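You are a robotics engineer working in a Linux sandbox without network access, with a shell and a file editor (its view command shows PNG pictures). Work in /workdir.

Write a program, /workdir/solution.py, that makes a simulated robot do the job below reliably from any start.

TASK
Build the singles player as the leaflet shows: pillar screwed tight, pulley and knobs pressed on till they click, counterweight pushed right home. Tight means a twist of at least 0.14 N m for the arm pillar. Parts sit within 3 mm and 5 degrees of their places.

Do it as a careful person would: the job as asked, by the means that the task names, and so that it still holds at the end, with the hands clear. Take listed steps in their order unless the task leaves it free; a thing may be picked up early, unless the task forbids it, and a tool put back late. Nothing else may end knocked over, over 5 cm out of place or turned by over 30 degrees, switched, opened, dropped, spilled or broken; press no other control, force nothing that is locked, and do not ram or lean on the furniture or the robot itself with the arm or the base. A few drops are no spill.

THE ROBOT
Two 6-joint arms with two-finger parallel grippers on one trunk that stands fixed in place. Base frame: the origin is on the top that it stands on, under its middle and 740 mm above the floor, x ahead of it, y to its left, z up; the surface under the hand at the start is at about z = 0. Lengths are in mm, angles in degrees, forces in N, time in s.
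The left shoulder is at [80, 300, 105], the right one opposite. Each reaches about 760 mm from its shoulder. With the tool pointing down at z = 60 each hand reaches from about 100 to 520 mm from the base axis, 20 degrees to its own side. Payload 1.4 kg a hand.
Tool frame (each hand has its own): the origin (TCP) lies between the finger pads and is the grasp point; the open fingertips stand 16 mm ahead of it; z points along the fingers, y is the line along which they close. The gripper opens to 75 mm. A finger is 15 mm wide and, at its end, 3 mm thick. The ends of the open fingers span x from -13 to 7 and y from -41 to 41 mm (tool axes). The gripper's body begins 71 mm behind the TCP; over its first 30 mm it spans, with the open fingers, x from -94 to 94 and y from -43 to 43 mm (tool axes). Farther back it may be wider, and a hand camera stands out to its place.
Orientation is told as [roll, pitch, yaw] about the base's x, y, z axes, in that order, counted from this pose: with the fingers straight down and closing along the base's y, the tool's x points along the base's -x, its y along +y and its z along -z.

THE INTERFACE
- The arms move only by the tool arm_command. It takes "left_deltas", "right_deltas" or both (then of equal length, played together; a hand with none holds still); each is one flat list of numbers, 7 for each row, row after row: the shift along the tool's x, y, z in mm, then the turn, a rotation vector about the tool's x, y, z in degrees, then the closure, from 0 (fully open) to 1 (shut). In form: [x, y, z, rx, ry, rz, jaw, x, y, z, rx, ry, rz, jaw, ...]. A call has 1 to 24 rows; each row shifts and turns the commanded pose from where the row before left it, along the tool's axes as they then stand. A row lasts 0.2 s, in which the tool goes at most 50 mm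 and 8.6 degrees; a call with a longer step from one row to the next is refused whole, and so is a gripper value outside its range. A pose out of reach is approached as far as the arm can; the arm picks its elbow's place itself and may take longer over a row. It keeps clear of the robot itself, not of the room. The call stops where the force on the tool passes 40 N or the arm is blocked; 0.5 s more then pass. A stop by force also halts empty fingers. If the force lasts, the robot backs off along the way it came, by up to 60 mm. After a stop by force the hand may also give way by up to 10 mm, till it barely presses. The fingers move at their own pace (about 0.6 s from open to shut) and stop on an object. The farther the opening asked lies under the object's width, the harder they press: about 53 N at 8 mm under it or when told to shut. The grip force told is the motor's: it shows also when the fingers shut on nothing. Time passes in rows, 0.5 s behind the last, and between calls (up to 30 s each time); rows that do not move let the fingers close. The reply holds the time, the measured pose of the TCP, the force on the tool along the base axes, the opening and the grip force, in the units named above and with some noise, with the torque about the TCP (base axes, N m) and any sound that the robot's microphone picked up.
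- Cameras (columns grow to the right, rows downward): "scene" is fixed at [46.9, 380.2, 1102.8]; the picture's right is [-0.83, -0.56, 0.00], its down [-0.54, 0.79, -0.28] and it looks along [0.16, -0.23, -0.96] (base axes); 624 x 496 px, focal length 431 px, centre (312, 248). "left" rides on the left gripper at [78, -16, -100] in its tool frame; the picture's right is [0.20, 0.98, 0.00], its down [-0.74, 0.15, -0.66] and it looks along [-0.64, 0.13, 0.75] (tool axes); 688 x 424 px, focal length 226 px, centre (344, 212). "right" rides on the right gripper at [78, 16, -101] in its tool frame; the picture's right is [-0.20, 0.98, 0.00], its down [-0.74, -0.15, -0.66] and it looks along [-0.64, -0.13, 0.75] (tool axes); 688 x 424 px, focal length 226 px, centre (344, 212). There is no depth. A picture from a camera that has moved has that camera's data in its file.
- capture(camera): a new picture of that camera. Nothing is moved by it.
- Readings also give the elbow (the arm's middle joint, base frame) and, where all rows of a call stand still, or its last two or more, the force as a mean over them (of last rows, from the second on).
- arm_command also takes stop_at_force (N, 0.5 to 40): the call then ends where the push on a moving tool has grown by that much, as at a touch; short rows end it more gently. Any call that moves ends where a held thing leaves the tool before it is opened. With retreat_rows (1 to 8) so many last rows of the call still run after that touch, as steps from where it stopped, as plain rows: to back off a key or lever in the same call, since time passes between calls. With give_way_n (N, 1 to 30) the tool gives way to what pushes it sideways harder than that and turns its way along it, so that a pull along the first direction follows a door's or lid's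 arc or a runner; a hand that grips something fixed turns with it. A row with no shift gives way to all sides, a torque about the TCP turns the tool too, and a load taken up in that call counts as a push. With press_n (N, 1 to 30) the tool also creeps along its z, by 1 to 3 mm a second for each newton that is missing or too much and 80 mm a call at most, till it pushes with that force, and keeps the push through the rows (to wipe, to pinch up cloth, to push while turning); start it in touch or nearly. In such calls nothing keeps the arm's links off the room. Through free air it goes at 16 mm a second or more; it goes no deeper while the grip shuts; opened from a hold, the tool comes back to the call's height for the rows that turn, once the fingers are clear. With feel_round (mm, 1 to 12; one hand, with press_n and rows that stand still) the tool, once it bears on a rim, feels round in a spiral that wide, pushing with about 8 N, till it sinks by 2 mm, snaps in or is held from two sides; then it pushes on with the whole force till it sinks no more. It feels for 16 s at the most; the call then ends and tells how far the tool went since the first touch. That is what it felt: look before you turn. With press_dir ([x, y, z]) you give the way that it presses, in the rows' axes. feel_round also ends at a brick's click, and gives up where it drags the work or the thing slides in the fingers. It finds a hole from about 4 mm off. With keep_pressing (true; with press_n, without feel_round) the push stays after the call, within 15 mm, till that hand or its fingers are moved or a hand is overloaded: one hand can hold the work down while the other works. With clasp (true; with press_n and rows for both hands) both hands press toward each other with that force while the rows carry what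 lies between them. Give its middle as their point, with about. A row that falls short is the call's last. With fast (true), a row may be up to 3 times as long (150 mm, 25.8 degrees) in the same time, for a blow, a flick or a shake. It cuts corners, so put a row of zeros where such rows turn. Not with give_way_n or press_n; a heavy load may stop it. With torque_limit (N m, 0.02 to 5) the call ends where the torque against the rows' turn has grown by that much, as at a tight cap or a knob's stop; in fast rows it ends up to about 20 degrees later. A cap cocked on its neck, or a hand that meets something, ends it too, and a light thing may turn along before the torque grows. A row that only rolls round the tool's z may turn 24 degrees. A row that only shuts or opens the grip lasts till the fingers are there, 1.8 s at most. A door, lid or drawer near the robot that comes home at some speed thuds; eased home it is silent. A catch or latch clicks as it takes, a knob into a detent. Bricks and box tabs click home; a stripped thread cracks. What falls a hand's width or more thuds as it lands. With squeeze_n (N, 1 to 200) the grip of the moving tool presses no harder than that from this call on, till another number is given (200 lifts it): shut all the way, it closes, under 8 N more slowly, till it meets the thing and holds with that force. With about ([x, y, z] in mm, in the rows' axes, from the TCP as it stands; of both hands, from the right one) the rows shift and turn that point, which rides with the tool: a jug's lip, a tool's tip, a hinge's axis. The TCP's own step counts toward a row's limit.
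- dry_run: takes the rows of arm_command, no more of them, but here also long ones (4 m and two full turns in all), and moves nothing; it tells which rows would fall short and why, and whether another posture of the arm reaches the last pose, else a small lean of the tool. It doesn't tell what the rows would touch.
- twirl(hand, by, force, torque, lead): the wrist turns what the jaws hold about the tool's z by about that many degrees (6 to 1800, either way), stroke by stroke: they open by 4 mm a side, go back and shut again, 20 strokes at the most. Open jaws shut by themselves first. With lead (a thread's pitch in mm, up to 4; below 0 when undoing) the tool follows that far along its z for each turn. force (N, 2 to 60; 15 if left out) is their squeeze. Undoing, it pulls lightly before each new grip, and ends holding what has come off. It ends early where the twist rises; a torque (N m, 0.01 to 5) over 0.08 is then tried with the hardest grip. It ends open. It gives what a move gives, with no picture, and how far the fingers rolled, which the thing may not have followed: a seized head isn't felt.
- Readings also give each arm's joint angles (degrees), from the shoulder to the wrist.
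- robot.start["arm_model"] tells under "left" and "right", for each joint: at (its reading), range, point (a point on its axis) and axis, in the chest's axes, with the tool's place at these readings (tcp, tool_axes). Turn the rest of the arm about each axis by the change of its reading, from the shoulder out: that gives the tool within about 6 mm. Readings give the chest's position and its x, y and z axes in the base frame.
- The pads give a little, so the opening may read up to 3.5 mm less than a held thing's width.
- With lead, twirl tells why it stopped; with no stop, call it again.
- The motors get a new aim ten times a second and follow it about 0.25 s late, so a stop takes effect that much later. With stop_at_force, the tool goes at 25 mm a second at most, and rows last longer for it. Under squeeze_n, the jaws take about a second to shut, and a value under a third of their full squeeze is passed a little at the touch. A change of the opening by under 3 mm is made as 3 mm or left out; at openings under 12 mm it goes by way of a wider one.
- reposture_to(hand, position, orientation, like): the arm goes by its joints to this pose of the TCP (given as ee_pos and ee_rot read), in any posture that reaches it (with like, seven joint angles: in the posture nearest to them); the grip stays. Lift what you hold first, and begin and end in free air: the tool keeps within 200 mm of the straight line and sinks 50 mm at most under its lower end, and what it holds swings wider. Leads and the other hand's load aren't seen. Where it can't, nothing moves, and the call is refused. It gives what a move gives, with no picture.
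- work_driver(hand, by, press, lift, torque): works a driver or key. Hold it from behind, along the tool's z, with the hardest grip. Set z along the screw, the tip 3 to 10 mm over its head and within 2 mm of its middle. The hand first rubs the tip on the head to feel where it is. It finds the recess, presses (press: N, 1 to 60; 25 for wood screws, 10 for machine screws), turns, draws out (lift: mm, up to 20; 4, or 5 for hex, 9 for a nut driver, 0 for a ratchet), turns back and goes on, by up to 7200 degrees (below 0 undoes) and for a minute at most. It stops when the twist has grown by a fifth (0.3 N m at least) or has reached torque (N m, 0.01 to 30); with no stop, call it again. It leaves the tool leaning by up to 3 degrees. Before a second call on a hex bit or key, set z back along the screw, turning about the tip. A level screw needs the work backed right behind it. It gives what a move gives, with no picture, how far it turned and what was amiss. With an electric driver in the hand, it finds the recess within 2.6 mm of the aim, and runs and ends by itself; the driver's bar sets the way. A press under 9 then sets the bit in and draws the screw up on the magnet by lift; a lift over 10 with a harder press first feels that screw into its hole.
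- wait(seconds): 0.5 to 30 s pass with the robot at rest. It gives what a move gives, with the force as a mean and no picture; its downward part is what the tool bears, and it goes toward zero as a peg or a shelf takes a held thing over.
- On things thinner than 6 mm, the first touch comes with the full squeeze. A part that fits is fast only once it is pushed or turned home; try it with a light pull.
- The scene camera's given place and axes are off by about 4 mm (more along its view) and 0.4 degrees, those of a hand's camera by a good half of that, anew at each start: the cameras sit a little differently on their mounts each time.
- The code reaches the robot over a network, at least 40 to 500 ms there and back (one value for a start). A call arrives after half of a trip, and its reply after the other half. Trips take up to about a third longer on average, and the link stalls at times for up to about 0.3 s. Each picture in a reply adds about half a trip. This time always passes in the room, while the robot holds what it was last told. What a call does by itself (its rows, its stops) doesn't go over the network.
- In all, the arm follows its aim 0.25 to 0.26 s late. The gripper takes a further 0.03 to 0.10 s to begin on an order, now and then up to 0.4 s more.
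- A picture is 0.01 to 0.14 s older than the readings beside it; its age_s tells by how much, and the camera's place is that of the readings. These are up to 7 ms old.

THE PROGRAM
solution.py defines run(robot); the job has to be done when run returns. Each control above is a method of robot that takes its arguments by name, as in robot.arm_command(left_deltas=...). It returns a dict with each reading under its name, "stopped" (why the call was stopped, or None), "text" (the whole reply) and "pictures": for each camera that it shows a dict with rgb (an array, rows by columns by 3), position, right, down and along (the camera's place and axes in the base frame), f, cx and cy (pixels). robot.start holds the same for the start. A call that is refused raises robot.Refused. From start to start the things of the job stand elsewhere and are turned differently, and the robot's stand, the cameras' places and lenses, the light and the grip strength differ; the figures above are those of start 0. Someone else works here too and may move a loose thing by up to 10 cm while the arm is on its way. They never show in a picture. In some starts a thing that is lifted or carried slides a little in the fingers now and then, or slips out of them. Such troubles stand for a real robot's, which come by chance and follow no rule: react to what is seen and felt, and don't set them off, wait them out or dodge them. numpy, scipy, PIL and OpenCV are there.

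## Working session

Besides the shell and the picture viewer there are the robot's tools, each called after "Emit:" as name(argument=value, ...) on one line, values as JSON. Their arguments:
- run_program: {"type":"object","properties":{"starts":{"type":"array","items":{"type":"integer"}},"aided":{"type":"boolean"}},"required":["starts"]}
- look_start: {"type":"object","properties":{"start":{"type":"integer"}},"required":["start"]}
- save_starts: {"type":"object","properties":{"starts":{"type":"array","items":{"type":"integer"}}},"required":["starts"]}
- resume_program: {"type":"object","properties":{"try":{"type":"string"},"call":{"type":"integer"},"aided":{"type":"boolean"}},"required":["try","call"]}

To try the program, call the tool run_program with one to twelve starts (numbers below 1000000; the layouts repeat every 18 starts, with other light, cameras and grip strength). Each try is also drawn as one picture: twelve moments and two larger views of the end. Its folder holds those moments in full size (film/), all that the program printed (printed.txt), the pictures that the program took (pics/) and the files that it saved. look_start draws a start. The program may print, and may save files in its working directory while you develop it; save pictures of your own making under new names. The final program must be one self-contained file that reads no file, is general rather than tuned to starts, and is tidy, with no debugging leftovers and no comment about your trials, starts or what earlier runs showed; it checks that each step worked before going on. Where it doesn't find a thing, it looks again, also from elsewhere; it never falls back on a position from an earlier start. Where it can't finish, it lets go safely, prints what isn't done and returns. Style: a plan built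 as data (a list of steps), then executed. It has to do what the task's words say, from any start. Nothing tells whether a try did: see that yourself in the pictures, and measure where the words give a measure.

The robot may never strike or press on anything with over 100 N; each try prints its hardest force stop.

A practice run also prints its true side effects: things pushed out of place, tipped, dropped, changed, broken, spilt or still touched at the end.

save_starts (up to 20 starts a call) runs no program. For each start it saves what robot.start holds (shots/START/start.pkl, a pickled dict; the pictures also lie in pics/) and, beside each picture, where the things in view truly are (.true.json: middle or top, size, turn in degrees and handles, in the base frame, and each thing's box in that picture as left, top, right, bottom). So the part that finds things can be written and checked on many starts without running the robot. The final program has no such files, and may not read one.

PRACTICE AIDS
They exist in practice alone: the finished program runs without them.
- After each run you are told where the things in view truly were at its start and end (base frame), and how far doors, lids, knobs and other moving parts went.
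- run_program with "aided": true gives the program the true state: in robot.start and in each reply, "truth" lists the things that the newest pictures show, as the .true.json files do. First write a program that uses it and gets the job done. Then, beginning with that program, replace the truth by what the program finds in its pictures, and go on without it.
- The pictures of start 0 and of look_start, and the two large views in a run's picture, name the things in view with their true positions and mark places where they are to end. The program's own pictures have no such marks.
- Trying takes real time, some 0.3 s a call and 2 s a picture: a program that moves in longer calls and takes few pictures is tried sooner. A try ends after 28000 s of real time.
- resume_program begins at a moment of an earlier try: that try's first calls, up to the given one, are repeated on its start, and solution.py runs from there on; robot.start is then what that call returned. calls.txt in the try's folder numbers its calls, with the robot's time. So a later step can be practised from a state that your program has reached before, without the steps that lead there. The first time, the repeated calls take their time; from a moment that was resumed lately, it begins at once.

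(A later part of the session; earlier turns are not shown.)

```bash
cd /workdir && cat src/h_job.py
```

```text
# ---------------------------------------------------------------- taking parts and fitting them

THREAD = 1080.      # how far the pillar turns till it is down


def lined_up(part, X, goal):
    """Of all the poses in which the part would look as at `goal`, the one nearest to X."""
    if part.two_faced and X[:3, 2] @ goal[:3, 2] < 0:
        goal = goal @ part.flip
    M = inv(goal) @ X
    yaw = heading((M[0, 0] + M[1, 1], M[1, 0] - M[0, 1]))
    return goal @ rz(np.round(yaw * part.folds / 360) * 360 / part.folds if part.folds else yaw)


def offset(part, X, goal):
    """How the part at X is shifted and turned from the goal, along the goal's axes."""
    return untwist(inv(goal) @ lined_up(part, goal, X))


class Builder(Finder):
    def __init__(self, robot):
        super().__init__(robot)
        self.taken = None       # the hold on the part in hand, as it was when the fingers shut
        self.held = None        # that hold as last seen
        self.fast = False       # whether the present step's part is known to be tight, or to go no further
        self.last_at = None     # where that part was last
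        self.misled = []        # places where it was thought to be, but could not be seen or taken
        self.shunned = []       # poses of the tool at which something went wrong

    @property
    def clicked(self):
        return self.sounds[-1:] in (['snap'], ['click'])

    @property
    def swung(self):
        """Whether the part in hand has turned in the fingers by more than the hand can safely make up for."""
        return norm(untwist(inv(self.taken.grip) @ self.held.grip)[3:]) > 25

    # Looking closely

    def inspect(self, view, part, screens=()):
        """Measures how the part sits in the fingers; it takes plain evidence to believe that it has slid or swung."""
        T = self.held.arm.tool(view.q)

        def refit(X, spread, about=T, rounds=COARSE, swell=.005):
            return fit([view], part.solids, X, spread, about, rounds, screens, swell)

        def better(old, new, by):
            return new if new.support * min(1, 1.1 * new.count / max(old.count, 1)) > old.support + by else old

        was = T @ inv(self.held.grip)
        seen = refit(was, (2, 1, 2, .1, .1, .1), T, COARSE if self.held is self.taken else COARSE[4:], .022)
        if part is TONE_ARM:        # the fingers hold its round pivot, so they don't set its turn
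            for yaw in (0, -7, 7):
                seen = better(seen, refit(was @ rz(yaw), (1.5, 1.5, 1.5, 1, 1, 4), was), .01)
            was = seen.pose
        seen = better(seen, refit(was, (8, 1.5, 8, .1, .1, .1)), .05)
        pivot = shift(*part.middle(inv(self.taken.grip)))
        starts = [seen.pose] + [T @ shift(z=slide) @ pivot @ ry(swing) @ inv(self.taken.grip @ pivot)
                                for slide in (0, 7) for swing in range(-60, 61, 20)]
        seen = better(seen, max((refit(X, (6, 1.5, 6, 2, 8, 2)) for X in starts), key=SUPPORT), .1)
        if seen.support < .25:
            raise Trouble(f'the {part.name} is not to be seen in the fingers')
        self.held = replace(self.held, grip=inv(seen.pose) @ T)
        return seen

    def sight_seat(self, view, step, screens):
        """The step's seat as this picture tells it. What has play is no guide to it, unless it bears the seat."""
        model, screens = list(PLINTH), list(screens)
        for done in self.built:
            solids = done.part.solids
            steady = len(solids) - done.part.swinging * ((done.part, step.part) != (TONE_ARM, WEIGHT))
            model += placed(solids[:steady], done.seat)
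            screens += [solid.grown(2) for solid in placed(solids[steady:], self.plinth @ done.seat)]
        about = self.plinth @ shift(*step.seat[:3, 3])
        seen = fit([view], model, self.plinth, (5, 5, 4, 1, 1, 1.5), about, screens=screens)
        if seen.support < .52:
            seen = max(seen, *(fit([view], model, shift(*way * 9) @ self.plinth, (6, 6, 4, 1, 1, 4), about, screens=screens)
                               for way in circle(1, 0, 6)), key=SUPPORT)
        if seen.support < .42:
            raise Adrift('the plinth is not where it was')
        if norm(move(seen.pose @ inv(self.plinth), about[:3, 3])[:2] - about[:2, 3]) > 3.5:
            self.plinth = levelled(seen.pose, PLINTH_TOP)
        return seen.pose @ step.seat

    def sight_both(self, step):
        """Sees the part in hand and its seat in one picture. Gives the tool's pose that would seat it, and the seat."""
        arm, part = self.held.arm, step.part
        view = self.look(arm)
        self.inspect(view, part, placed(PLINTH, self.plinth) + self.assembly())
        seat = self.sight_seat(view, step, placed(self.load(part), arm.tool()))
        return self.aim_for(part, seat), seat

    def check(self, step, arm):
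        """Looks at the part on its post or in its socket. Gives its pose and its seat's."""
        part, view = step.part, self.look(arm)
        seat = self.sight_seat(view, step, placed(part.solids, self.loose[part]))
        screens = placed(PLINTH[:1] + placed(self.assembly(), inv(self.plinth)), seat @ inv(step.seat))
        finds = []
        for short in np.arange(0, step.travel, 4):
            seen = fit([view], part.solids, seat @ shift(z=short), (.8, .8, 4, 1, 1, 3), seat @ shift(z=short),
                       screens=screens, swell=.01)
            possible = offset(part, seen.pose, seat)[2] > -5
            finds.append(Find(self.rated([view], part, seen, screens) * possible, seen.pose, seen.support))
        merit, X, _ = max(finds, key=MERIT)
        if merit < .42:
            raise Astray(f'the {part.name} is not in its place')
        self.loose[part] = self.plinth @ step.seat @ inv(seat) @ X
        return X, seat

    # Taking and putting

    def load(self, part):
        return placed(part.solids, inv(self.held.grip))

    def aim_for(self, part, X):
        """The tool's pose that brings the held part to X, or to a pose as good."""
        arm, grip = self.held.arm, self.held.grip
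        return lined_up(part, arm.tool() @ inv(grip), X) @ grip

    def proud(self, part):
        """How far the fingertips reach below the held part: it is let go that far above its seat."""
        T = self.held.arm.tool()
        return np.clip(part.lowest(T @ inv(self.held.grip)) - move(T, BLADE)[:, 2].min() + 1, 0, 4)

    def reach(self, arm, T, load=()):
        q = arm.solve(T, .5)
        if q is None:
            raise Trouble(f'the {arm.name} arm cannot reach there')
        self.park(self.other(arm))
        self.travel(arm, q, load)

    def hover(self, hold, height=HOVER):
        """Brings the open hand over a hold."""
        hold.arm.jaw = hold.opening
        self.reach(hold.arm, shift(z=height) @ hold.tool)

    def descend(self, arm, goal):
        """Lowers the open fingers round a part."""
        arm.glide(shift(z=12) @ goal, 12)
        arm.glide(goal, 5)
        for _ in range(3):
            if arm.tool()[2, 3] - goal[2, 3] < 4:
                return
            arm.nudge(shift(z=2) @ goal)
        raise Trouble('the fingers have come down on something')

    def withdraw(self, arm, height=HOVER):
        """Lifts the hand straight up, as far as it can; at the end of its reach it draws in as it rises."""
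        paths = (arm.straight(shift(z=height * share) @ arm.tool(), step=12) for share in (1, .7, .4))
        return arm.drive(next(filter(None, paths), None) or joint_path(arm, [arm.q, raised(arm, arm.q, height)], 12, 3))

    def grasp(self, part, hold):
        """Shuts the fingers on the part; if they meet something wider, such as its cradle, they try higher up."""
        arm = hold.arm
        self.descend(arm, hold.tool)
        for lift in (0, 3, 5):
            goal = shift(z=lift) @ hold.tool
            arm.settle(goal, 1.3)
            if (arm.tool() - goal)[2, 3] > part.band[1] / 4:
                break
            miss = untwist(inv(goal) @ arm.tool())
            arm.grip(0, squeeze_n=200)
            if arm.width < hold.width - 5:
                break
            if arm.width < hold.width + 2.5:
                self.taken = self.held = replace(hold, grip=hold.grip @ shift(miss[0], 0, miss[2]))
                del self.loose[part]
                return
            arm.grip(hold.opening)
        raise Trouble(f'the {part.name} is not rightly between the fingers')

    def side_views(self, part, hold):
        """A picture with the hand turned aside, if the part lies where one picture can't tell its height and slant."""
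        arm, X = hold.arm, hold.pose
        for angle in () if self.lies_low(part, X) and self.off_edge(part, X, 3) else (50, -50):
            q = arm.solve(shift(z=HOVER + 15) @ hold.tool @ rz(angle))
            if q is not None and self.room(arm, q, self.obstacles(arm, parked=True), 10) >= 10:
                with suppress(Trouble):
                    self.reach(arm, arm.tool(q))
                    return [self.look(arm)]
        return []

    def pick(self, step, hold):
        """Takes the part up, unless a close look shows that it lies otherwise than was planned for."""
        arm, part = hold.arm, step.part
        was, views = self.loose[part], self.side_views(part, hold)
        self.hover(hold)
        self.study([*views, self.look(arm)], part)
        change = offset(part, self.loose[part], was)
        followed = change * np.repeat((1, not hold.sweep), 3)       # wide open fingers have to stay level
        hold = replace(hold, pose=was @ twist(followed) @ inv(was) @ hold.pose)
        if norm(change[:3]) > 9 or norm(change[3:]) > 11 or not Planner(self, step).fits(hold, .3):
            return False
        self.grasp(part, hold)
        if not self.withdraw(arm):
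            raise Trouble(f'the {part.name} did not come up')
        self.inspect(self.look(arm), part)
        return True

    def let_go(self, part, X):
        """Opens the fingers and draws the hand back, leaving the part at X."""
        arm, width = self.held.arm, self.held.width
        self.loose[part], self.taken, self.held = X, None, None
        arm.grip(width + SLACK)
        self.withdraw(arm)

    def put_down(self, part, hold):
        arm = hold.arm
        self.reach(arm, shift(z=HOVER) @ hold.tool, self.load(part))
        self.inspect(self.look(arm), part)
        goal = self.aim_for(part, hold.pose)
        if self.swung or not arm.straight(shift(z=6) @ goal) or arm.solve(goal) is None:
            goal = hold.tool
        arm.glide(shift(z=6) @ goal, 12)
        arm.settle(shift(z=6) @ goal, 1.5)
        arm.push(goal, -UP, 3, 3)
        arm.ease()
        X = arm.tool() @ inv(self.held.grip)
        self.let_go(part, self.laid(part, untilted(squared(part, X) if X[2, 2] < .7 else X), part.middle(X)))
        self.study([self.look(arm)], part)

    # Fitting

    def offer(self, step, aside):
        """Brings the part to just short of where it first touches. Gives the tool's goal and the way to it."""
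        arm = self.held.arm
        goal, seat = self.sight_both(step)
        if self.swung:
            raise Trouble(f'the {step.part.name} has swung in the fingers')
        way, aside = -seat[:3, 2], shift(*seat[:3, :2] @ aside)
        arm.glide(shift(*-way * (step.travel + 8.5)) @ aside @ goal, 6)
        arm.creep(aside @ goal, way, step.travel + 4.5)
        return aside @ self.sight_both(step)[0], way

    def enter(self, step, goal, way):
        """Lets the part find its post or socket under a light push. Gives how far it stays short of its seat."""
        arm = self.held.arm
        free = arm.creep(goal, way, step.travel - 2.5)
        if step.how == 'squeeze':       # turning the hand now would shake the weight off the tube's end
            if free:
                arm.creep(goal, way, step.stiff + 1.5)
            arm.push(shift(*(goal - arm.tool())[:3, 3] - way * (step.stiff - 3)) @ arm.tool(), way, 3.5)
            arm.ease()
            return (self.sight_both(step)[0] - arm.tool())[:3, 3] @ way
        short = arm.push(goal, way, 4) if free else step.travel
        if short > (step.travel + step.stiff) / 2:
            arm.ease()
            arm.send([arm.aim] * 3, press_n=8, press_dir=(way @ arm.tool()[:3, :3]).tolist(), feel_round=9)
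            arm.recentre()
            short = arm.push(goal, way, 4)
        return short

    def press(self, step, goal, way):
        """Pushes the part home. Gives how far it stays short."""
        return 0. if self.clicked else self.held.arm.push(goal, way, step.force, 9 if step.how == 'click' else 2)

    def insert(self, step):
        """Sets the part in hand, which is near its seat, on its post or into its socket and lets it go."""
        arm, part = self.held.arm, step.part
        for aside in ((0, 0), (0, 0), (0, 1.5), (0, -1.5), (1.5, 0), (-1.5, 0)):
            goal, way = self.offer(step, aside)
            short = self.enter(step, goal, way)
            entered = short < (step.travel + step.stiff + self.proud(part)) / 2 and arm.off_line(goal, way) < 7
            if entered and (step.how in ('press', 'click') or step.how == 'slip' and short > 1.5):
                short = self.press(step, goal, way)
                entered = short < (4 + self.proud(part) if step.how == 'slip' else step.travel - 4)
            arm.ease()
            if entered and arm.off_line(goal, way) < 9:
                return self.let_go(part, self.plinth @ step.seat @ shift(z=max(short, 0)))
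            arm.glide(shift(*-way * (step.travel + 8 - short)) @ arm.tool(), 4, 0 * way)
        if part.blind and self.taken.pose[2, 2] < .5:       # as it lay, one end may have been taken for the other
            self.taken, self.held = (replace(hold, pose=hold.pose @ part.flip, grip=inv(part.flip) @ hold.grip)
                                     for hold in (self.taken, self.held))
        raise Trouble(f'the {part.name} does not go on')

    def reseat(self, step):
        """Takes hold of a part that is not quite in its seat, and pushes it home or sets it on anew.

        Tells whether a second look showed that it needs neither.
        """
        part, hold = step.part, self.seating(step)
        self.hover(hold, step.travel + STANDOFF)
        X, seat = self.check(step, hold.arm)
        if self.known_fast(step) and self.sits_right(step, X, seat):
            return True
        self.grasp(part, replace(hold, pose=lined_up(part, hold.pose, X)))
        _, _, short, _, _, yaw = offset(part, X, seat)
        askew = part is TONE_ARM and abs(yaw) > 2.5       # its tube lies on the rest or beside it
        if not askew:
            short = self.press(step, self.aim_for(part, seat), -seat[:3, 2])
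            hold.arm.ease()
        self.fast = short < 1 and not askew
        if askew or step.how == 'slip' and short > 2 + self.proud(part) or step.how == 'click' and not self.clicked:
            self.withdraw(hold.arm, step.travel + 8 - max(short, 0))
            self.insert(step)
        else:
            self.let_go(part, self.plinth @ step.seat @ shift(z=max(short, 0)))
        return False

    def stroke(self, hold, seat, span, squeeze, torque, pace):
        """Grips the pillar and turns it by the span, or till the twist rises by that torque. Gives how far it got."""
        arm = hold.arm
        arc = [arm.solve(seat @ rz(-angle) @ hold.grip, .3) for angle in np.linspace(0, span, int(span / pace) + 1)]
        if any(q is None for q in arc):
            raise Trouble(f'the {arm.name} arm cannot turn there')
        arm.settle(seat @ hold.grip, 1.5)
        arm.grip(0, squeeze_n=squeeze)
        if abs(arm.width - hold.width + 1) > 4:
            raise Trouble('the pillar is not between the fingers')
        stopped = not arm.drive(arc[1:], arm.strain_for(-3 * UP, arm.q), torque_limit=torque)
        back = np.argmin(norm(np.array(arc) - arm.q))
        arm.ease()
        arm.grip(hold.width + 8, squeeze_n=200)
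        arm.drive(arc[back::-1][::int(8 / pace)] + arc[:1])
        return back * span / (len(arc) - 1), stopped

    def screw(self, step):
        """Runs the pillar down with a light grip, tightens it with a firm one, and tries whether it is tight."""
        stroke = Planner(self, step).strokes()
        hold, span, turned, self.fast = stroke[0], 10 * (len(stroke) - 1), 0, False
        self.hover(hold, 24)
        seat = shift(z=3) @ self.check(step, hold.arm)[1]
        self.descend(hold.arm, seat @ hold.grip)
        while not self.fast and turned < 2 * THREAD:
            angle, stopped = self.stroke(hold, seat, span, 15, .1, 8)
            turned += max(angle, 30)
            if stopped or turned > THREAD + 60:
                turned += self.stroke(hold, seat, min(span, 45), 200, .3, 2.5)[0]
                angle, stopped = self.stroke(hold, seat, min(span, 25), 200, .17, 2.5)
                self.fast = stopped and angle < 15
        hold.arm.grip(hold.width + SLACK)
        self.withdraw(hold.arm)

    def squeeze(self, step):
        """Pushes the weight home between the fingers, the other one bearing on the tone arm's pivot."""
        part = step.part
        planned = np.clip(offset(part, self.loose[part], self.plinth @ step.seat)[2], 0, step.travel - 2)
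        hold = Planner(self, step, self.shunned).pinch(planned)
        arm = hold.arm
        self.hover(hold, 30)
        X, seat = self.check(step, arm)
        short, home = offset(part, X, seat)[2], PIVOT_TO_WEIGHT + WEIGHT_LENGTH

        def astride(gap):
            return seat @ shift(z=(gap + planned) / 2) @ hold.grip

        self.descend(arm, astride(short))
        arm.settle(astride(short), 1.3)
        for gap in np.linspace(short, 0, 5)[1:]:
            arm.jaw = home + gap - 2
            arm.glide(astride(gap), 3, np.zeros(3))
        arm.grip(0, squeeze_n=45)
        self.fast = abs(arm.width - home + 1.5) < 2.5
        arm.grip(home + SLACK, squeeze_n=200)
        self.withdraw(arm)

    # The course of a step

    def seating(self, step):
        planner = Planner(self, step, self.shunned)
        return planner.match(planner.seatings())[0]

    def on_post(self, step, X):
        miss = offset(step.part, X, self.plinth @ step.seat)
        return norm(miss[:2]) < 5 and -4 < miss[2] < step.travel + 1 and norm(miss[3:5]) < 8

    def known_fast(self, step):
        return self.clicked if step.how == 'click' else self.fast

    def sits_right(self, step, X, seat):
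        _, _, short, _, _, yaw = offset(step.part, X, seat)
        return abs(yaw) < 3.5 and (short < 3 if self.known_fast(step) else short < 2 and step.how in ('slip', 'press'))

    def bring(self, step):
        """Carries the part to its seat, or to where it can be taken in a way that suits the seat."""
        part = step.part
        take, put, final = Planner(self, step, self.shunned).next_carry(self.loose[part])
        if not self.pick(step, take):
            return
        self.fast = False
        if final:
            self.reach(put.arm, put.pose @ shift(z=step.travel + STANDOFF) @ put.grip, self.load(part))
            self.insert(step)
        else:
            self.put_down(part, put)

    def finish(self, step):
        """Checks the part in its seat and does what it still needs. Tells whether it needed nothing."""
        place = step.part.middle(self.plinth @ step.seat)
        arm = min(self.arms, key=lambda arm: norm(arm.tool()[:3, 3] - place))
        if norm(arm.tool()[:3, 3] - place) > 110:
            hold = self.seating(step)
            arm = hold.arm
            self.hover(hold, max(HOVER, step.travel + STANDOFF))
        remedy = {'screw': self.screw, 'squeeze': self.squeeze}.get(step.how, self.reseat)
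        return self.sits_right(step, *self.check(step, arm)) or bool(remedy(step))

    def recover(self, step, trouble):
        """Gets the hands free again after trouble; a part that is still held goes back to where it was."""
        part = step.part
        arm = max(self.arms, key=lambda arm: abs(arm.q - PARKED).max())
        lying = part in self.loose and not self.on_post(step, self.loose[part])
        if not isinstance(trouble, Astray):
            self.shunned.append(arm.tool())
        elif lying:
            self.misled.append(self.last_at)
        if isinstance(trouble, Astray) or lying and len(self.shunned) > 1:
            self.loose.pop(part, None)
        if self.held and abs(arm.width - self.held.width) > 7:
            self.last_at, self.taken, self.held = arm.tool()[:3, 3], None, None
            if norm(self.last_at - (self.plinth @ step.seat)[:3, 3]) < 70:
                self.loose[part] = self.plinth @ step.seat
        if not self.held:
            arm.grip(max(arm.width + SLACK * SNUG, arm.jaw), squeeze_n=200)
        if arm.tool()[2, 3] < 140 and not self.withdraw(arm) and arm.stopped:
            raise Trouble(f'the {arm.name} arm was stopped as it drew back')
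        if isinstance(trouble, Adrift):
            self.refind_plinth()
        if self.held:
            self.put_down(part, Planner(self, step).way_out(self.taken))

    def advance(self, step):
        """Does the next thing that the step needs. Tells whether the step is done."""
        part = step.part
        if part not in self.loose:
            mirages = [a for a, b in itertools.combinations(self.misled, 2) if norm(a - b) < 40]
            self.seek([part], None if mirages else self.last_at, mirages=mirages)
        if part not in self.loose:
            self.loose = {}
            self.seek([other for other in PARTS if all(other is not done.part for done in self.built)])
        if part not in self.loose:
            raise Astray(f'the {part.name} is nowhere to be seen')
        self.last_at = part.middle(self.loose[part])
        if self.on_post(step, self.loose[part]):
            return self.finish(step)
        self.bring(step)
        return False

    def carry_out(self, step):
        """Works at a step till it is done; it gives up after too much trouble, or the same trouble too often."""
        troubles, pending = [], None
        self.fast, self.last_at, self.misled, self.shunned = False, None, [], []
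        self.sounds.clear()
        for _ in range(32):
            try:
                if pending:
                    self.recover(step, pending)
                    if troubles.count(str(pending)) > 5:
                        break
                pending = None
                if self.advance(step):
                    del self.loose[step.part]
                    self.built.append(step)
                    return
            except Trouble as trouble:
                troubles, pending = [*troubles, str(trouble)], trouble
        raise Trouble(troubles[-1] if troubles else f'the {step.part.name} does not seat')

    def prepare(self):
        self.get_bearings()
        self.calibrate()
        self.seek(PARTS, known=self.views)

    def clear_hands(self):
        """Sets down what may still be held, and draws both arms back."""
        if self.held:
            arm = self.held.arm
            with suppress(Trouble):
                arm.push(shift(z=-arm.tool()[2, 3]) @ arm.tool(), -UP, 3)
            arm.grip(self.held.opening)
            self.withdraw(arm)
        for arm in self.arms:
            with suppress(Trouble):
                self.park(arm)


def run(robot):
    builder = Builder(robot)
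    try:
        builder.prepare()
        for step in PLAN:
            builder.carry_out(step)
    except (Trouble, robot.Refused) as trouble:
        left = ', '.join(step.part.name for step in PLAN if step not in builder.built)
        print(f'Stopped, as {trouble}. Not fitted: {left}.')
    if builder.leaflet is not None:
        builder.clear_hands()
```

```bash
cd /workdir && sed -n 440,522p runs/037_start235/calls.txt | awk '{printf "%s %s %s | ", $1,$2,$4} END{print ""}'; ls runs/037_start235/pics | sed -n 1,400p | grep png | tr '\n' ' ' | cut -c1-3500; cat dev/log.py | head -120
```

```text
440 771.7 arm_command | 441 772.7 arm_command | 442 774.4 arm_command | 443 780.0 arm_command | 444 781.2 arm_command | 445 782.4 arm_command | 446 786.2 arm_command | 447 787.9 arm_command | 448 793.4 arm_command | 449 794.6 arm_command | 450 795.8 arm_command | 451 799.6 arm_command | 452 801.2 arm_command | 453 806.9 arm_command | 454 808.1 arm_command | 455 809.4 arm_command | 456 813.4 arm_command | 457 814.4 arm_command | 458 816.0 arm_command | 459 822.4 arm_command | 460 823.6 arm_command | 461 824.8 arm_command | 462 828.6 arm_command | 463 830.3 arm_command | 464 836.7 arm_command | 465 837.9 arm_command | 466 839.1 arm_command | 467 842.9 arm_command | 468 844.5 arm_command | 469 850.1 arm_command | 470 851.3 arm_command | 471 852.5 arm_command | 472 856.4 arm_command | 473 858.0 arm_command | 474 864.4 arm_command | 475 865.6 arm_command | 476 866.7 arm_command | 477 870.5 arm_command | 478 872.2 arm_command | 479 878.0 arm_command | 480 879.2 arm_command | 481 880.2 arm_command | 482 884.1 arm_command | 483 885.1 arm_command | 484 886.3 arm_command | 485 891.7 arm_command | 486 892.9 arm_command | 487 894.2 arm_command | 488 896.1 arm_command | 489 897.3 arm_command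 | 490 898.3 arm_command | 491 899.6 arm_command | 492 900.8 arm_command | 493 902.1 arm_command | 494 903.3 arm_command | 495 904.5 arm_command | 496 905.6 arm_command | 497 907.5 arm_command | 498 907.8 capture | 499 908.6 dry_run | 500 913.7 arm_command | 501 914.0 dry_run | 502 919.8 arm_command | 503 921.5 arm_command | 504 921.9 capture | 505 923.9 arm_command | 506 926.2 arm_command | 507 927.4 arm_command | 508 928.7 arm_command | 509 929.9 arm_command | 510 931.7 arm_command | 511 932.2 dry_run | 512 937.8 arm_command | 513 941.6 arm_command | 514 941.9 capture | 515 944.2 arm_command | 516 946.0 arm_command | 517 948.3 dry_run | 518 953.8 arm_command | 519 954.1 dry_run | 520 959.7 arm_command | 521 960.8 arm_command | 522 961.0 capture | 
000_left.png 000_right.png 000_scene.png 005_left.png 008_right.png 010_left.png 013_right.png 015_left.png 018_right.png 019_scene.png 024_left.png 028_left.png 031_left.png 035_left.png 039_left.png 043_left.png 051_right.png 055_right.png 060_right.png 064_right.png 067_right.png 071_right.png 079_left.png 083_left.png 086_left.png 090_left.png 095_left.png 098_left.png 101_left.png 1027_left.png 1031_left.png 1035_left.png 1038_left.png 1042_left.png 1045_left.png 1048_left.png 1052_left.png 1057_right.png 1061_right.png 1065_right.png 1069_right.png 1072_right.png 1076_right.png 107_left.png 1082_left.png 1085_left.png 1089_left.png 1092_left.png 1097_left.png 1100_left.png 1104_left.png 1108_left.png 1111_left.png 1115_left.png 1122_right.png 1126_right.png 112_left.png 1130_right.png 1134_right.png 116_left.png 1189_left.png 1193_left.png 1196_left.png 1200_left.png 1203_left.png 1206_left.png 1209_left.png 1212_left.png 1216_left.png 1219_left.png 1223_left.png 1230_right.png 1233_right.png 1236_right.png 123_right.png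 1242_left.png 1245_left.png 1249_left.png 1253_left.png 1257_left.png 1261_left.png 1266_left.png 1270_left.png 1273_left.png 1278_left.png 127_right.png 1284_right.png 1287_right.png 1291_right.png 1295_right.png 130_right.png 133_right.png 141_left.png 149_left.png 152_left.png 157_left.png 186_left.png 190_left.png 195_left.png 198_left.png 208_left.png 222_left.png 226_left.png 231_left.png 235_left.png 240_left.png 259_left.png 263_left.png 268_left.png 272_left.png 278_left.png 292_left.png 295_left.png 298_left.png 306_left.png 314_left.png 317_left.png 322_left.png 325_left.png 328_left.png 332_left.png 335_left.png 343_left.png 346_left.png 350_left.png 361_left.png 364_left.png 370_left.png 373_left.png 379_left.png 397_left.png 406_right.png 409_right.png 415_right.png 418_right.png 426_right.png 434_left.png 439_left.png 443_left.png 446_left.png 462_left.png 465_left.png 547_left.png 554_right.png 564_right.png 572_left.png 580_right.png 583_right.png 586_right.png 642_left.png 646_left.png 649_left.png 652_left.png 656_left.png 660_left.png 665_left.png 669_left.png 673_left.png 677_left.png 681_left.png 688_right.png 691_right.png 695_right.png 701_left.png 704_left.png 708_left.png 713_left.png 717_left.png 721_left.png 724_left.png 727_left.png 731_left.png 736_right.png 739_right.png 742_right.png 746_right.png 749_right.png 804_left.png 808_left.png 813_left.png 817_left.png 821_left.png 824_left.png 831_right.png 834_right.png 838_right.png 843_right.png 846_right.png 850_right.png 853_right.png 857_right.png 865_left.png 868_left.png 871_left.png 874_left.png 878_left.png 882_left.png 886_left.png 890_left.png 893_left.png 


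def _r(x, n=1): return np.round(np.asarray(x, float), n) + 0
def _true(c, part, extra=False):
    T = c.robot.truth; t = T.get(part.name)
    if not t or 'walnut plinth' not in T: return ''
    p = T['walnut plinth']; P = shift(*p['centre'][:2], PLINTH_TOP) @ rz(p['yaw'])
    seat = P @ _SEATS[part.name]; D = dots_of(part.solids)
    rel = np.array(t['centre']) - move(seat, (D.min(0) + D.max(0)) / 2)
    return f" TRUE {t['centre'] if norm(rel) > 70 else 'rel' + str(_r(rel @ seat[:3, :3]))} yaw {t['yaw']} tilt {t['tilt']}" + (f" plinth {p['centre'][:2]} {p['yaw']}" if extra else '')
_SEATS = {s.part.name: s.seat for s in PLAN}
def _line(c, what, *a): say(f'[{c.robot.n} t{c.robot.last["t"]:.0f}] {what}', *a)
def _wrap(cls, name):
    def deco(after):
        f = getattr(cls, name)
        def g(self, *a, **k):
            r = f(self, *a, **k); after(self, r, *a, **k); return r
        setattr(cls, name, g)
    return deco
_M = []; _T = []
_fit = fit
_F = []
def fit(*a, **k):
    r = _fit(*a, **k); _F.append(r); del _F[:-12]; return r
@_wrap(Finder, 'rated')
def _(c, r, views, part, seen, screens): _M.append((r, seen.support))
_study0 = Finder.study
def _study(c, view, part):
    X = c.loose[part]; _M.clear()
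    try: _study0(c, view, part)
    finally: _line(c, 'study', part.name.split()[-1], 'merit', _r(max(_M), 2), 'change', _r(offset(part, c.loose[part], X)) if part in c.loose else 'GONE', 'at', _r(part.middle(c.loose.get(part, X)), 0), round(angle_between(c.loose.get(part, X)[:3, 2], UP)), _true(c, part))
Finder.study = _study
@_wrap(Finder, 'find')
def _(c, r, part, views, chart, hint=None): _line(c, 'find', part.name, len(views), _r(r.merit, 2), *([_r(part.middle(r.pose), 0), round(angle_between(r.pose[:3, 2], UP))] if r.merit else []), _true(c, part))
@_wrap(Builder, 'inspect')
def _(c, r, view, part, screens=()):
    T = c.held.arm.tool(view.q); _line(c, '  held', 'sup', _r(r.support, 2), r.count, 'slid', _r(untwist(inv(T) @ r.pose @ c.taken.grip)), _true(c, part) if screens else '')
_seat0 = Builder.sight_seat
def _seat(c, view, step, screens):
    P = c.plinth; _F.clear(); r = None
    try: r = _seat0(c, view, step, screens); return r
    finally: _line(c, '  seat', 'sup', _r([f.support for f in _F], 2), _r(untwist(inv(P @ step.seat) @ r)) if r is not None else 'GONE')
Builder.sight_seat = _seat
_check0 = Builder.check
def _check(c, step, arm):
    _M.clear(); r = None
    try: r = _check0(c, step, arm); return r
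    finally: _line(c, 'check', step.part.name.split()[-1], 'merit', _r(max(_M or [0]), 2), _r(offset(step.part, *r)) if r else 'GONE', 'fast', c.fast, _true(c, step.part, True))
Builder.check = _check
@_wrap(Builder, 'grasp')
def _(c, r, part, hold): _line(c, 'grasp', hold.arm.name, 'lean', round(angle_between(-hold.tool[:3, 2], UP)), 'width', _r(hold.arm.width - hold.width), 'miss', _r(untwist(inv(hold.tool) @ hold.arm.tool())))
@_wrap(Arm, 'push')
def _(a, r, goal, way, most, beyond=1.5): say(f'    [{a.robot.n}] push', most, 'short', _r(r), 'miss', _r(untwist(inv(goal) @ a.tool())), 'f', a.robot.last[a.name + '_force'], *a.sounds)
@_wrap(Arm, 'creep')
def _(a, r, goal, way, until):
    m = (a.tool() - goal)[:3, 3]; s = -m @ way; say(f'    [{a.robot.n}] creep', until, r, 'short', _r(s), 'lateral', _r((m + s * way) @ goal[:3, :3]), 'rot', _r(untwist(inv(goal) @ a.tool())[3:]))
@_wrap(Builder, 'enter')
def _(c, r, step, goal, way): _line(c, 'enter', _r(r), 'of', step.travel)
@_wrap(Builder, 'stroke')
def _(c, r, hold, seat, span, squeeze, torque, pace): _line(c, 'stroke', span, squeeze, torque, '->', r[0], r[1], *([c.look(hold.arm) and _true(c, PILLAR, True)] if LOOKS and squeeze > 50 else []))
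@_wrap(Builder, 'squeeze')
def _(c, r, step): _line(c, 'squeezed', c.fast)
@_wrap(Arm, 'grip')
def _(a, r, width, **k):
    if k.get('squeeze_n') == 45: say('    width', a.width)
@_wrap(Planner, 'next_carry')
def _(p, r, X): _line(p.cell, 'plan', p.part.name, r[0].arm.name, 'final' if r[2] else 'to ' + str(_r(r[1].pose[:3, 3], 0)), 'cost', _r([r[0].cost, r[1].cost]), 'q', _r(r[0].arm.solve(r[0].tool), 0), _r(r[0].arm.solve(r[1].tool), 0))
_recover0 = Builder.recover
def _recover(c, step, trouble):
    _line(c, 'TROUBLE', step.part.name, trouble); _T.append(1); 'purpose' not in str(trouble) and len(_T) < 14 and print('T', c.robot.n, step.part.name.split()[-1], trouble); _recover0(c, step, trouble)
    if c.robot.last['t'] - c.t0 > CAP: raise _Skip
class _Skip(Exception): pass
CAP = 700
Builder.recover = _recover
_carry0 = Builder.carry_out
def _carry(c, step):
    c.robot.checkpoint(c); c.t0 = c.robot.last['t']
    if step.part is WEIGHT and PLAN[8] not in c.built or step.part is TONE_ARM and not (PLAN[6] in c.built and PLAN[7] in c.built) or c.t0 > 2600: return print('LEFT OUT', step.part.name)
    try: _carry0(c, step)
    except (_Skip, Trouble) as e:
        print('FAILED', step.part.name, e); say('FAILED', step.part.name, e)
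        if c.held: raise Trouble('held')
Builder.carry_out = _carry
_prepare0 = Builder.prepare
def _prepare(c):
    if RESUME:
        d = c.robot.restore(*RESUME, Builder); c.__dict__.update(d.__dict__); PLAN[:] = PLAN[len(c.built):]; return
    _prepare0(c); T = c.robot.truth
    if 'walnut plinth' in T:
        p = T['walnut plinth']; G = c.plinth @ inv(shift(*p['centre'][:2], PLINTH_TOP) @ rz(p['yaw']))
        say('gauge', untwist(inv(c.plinth) @ G @ c.plinth), *[_r(a.errors) for a in c.arms])
    if STEPS: PLAN[:] = [PLAN[i] for i in STEPS]
Builder.prepare = _prepare
STEPS = RESUME = None
LOOKS = True
_run = run
def run(robot):
    spy = Spy(robot)
    try: _run(spy)
    finally:
        if not isinstance(robot, Replay): spy.save()
```

```bash
cd /workdir && python3 - <<'E'
import cv2, numpy as np, json
d='runs/037_start235/pics/'
names=['554_right','564_right','572_left','580_right','583_right','586_right']
ims=[cv2.imread(d+n+'.png') for n in names]
for im,n in zip(ims,names): cv2.putText(im,n,(5,20),0,.7,(0,255,255),2)
cv2.imwrite('/tmp/m1.png',np.vstack([np.hstack(ims[i:i+2]) for i in (0,2,4)]))
for n in names: print(n, open(d+n+'.json').read().replace('\n','').replace('  ','')[:330])
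E
```

```text
554_right {"position": [444.0, -189.1, 160.6], "right": [-0.9882, 0.1471, 0.0431], "down": [0.1165, 0.5387, 0.8344], "along": [0.0995, 0.8296, -0.5495], "f": 225.6, "cx": 344.0, "cy": 212.0, "age_s": 0.015}
564_right {"position": [465.0, -17.3, 175.4], "right": [0.982, -0.1799, -0.0576], "down": [-0.1181, -0.8225, 0.5563], "along": [-0.1475, -0.5394, -0.829], "f": 225.6, "cx": 344.0, "cy": 212.0, "age_s": 0.044}
572_left {"position": [321.5, 85.8, 225.4], "right": [0.7146, 0.6858, 0.1373], "down": [0.3069, -0.484, 0.8194], "along": [0.6285, -0.5435, -0.5564], "f": 225.6, "cx": 344.0, "cy": 212.0, "age_s": 0.031}
580_right {"position": [295.0, -327.6, 238.1], "right": [-0.9831, -0.0929, -0.1577], "down": [-0.183, 0.5099, 0.8405], "along": [0.0024, 0.8552, -0.5183], "f": 225.6, "cx": 344.0, "cy": 212.0, "age_s": 0.019}
583_right {"position": [334.4, -174.9, 251.1], "right": [-0.8017, 0.5975, 0.0205], "down": [0.3366, 0.4227, 0.8415], "along": [0.4941, 0.6815, -0.5399], "f": 225.6, "cx": 344.0, "cy": 212.0, "age_s": 0.013}
586_right {"position": [291.4, -105.8, 384.2], "right": [-0.3175, -0.8109, -0.4915], "down": [-0.9419, 0.3296, 0.0645], "along": [0.1098, 0.4835, -0.8685], "f": 225.6, "cx": 344.0, "cy": 212.0, "age_s": 0.032}
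```

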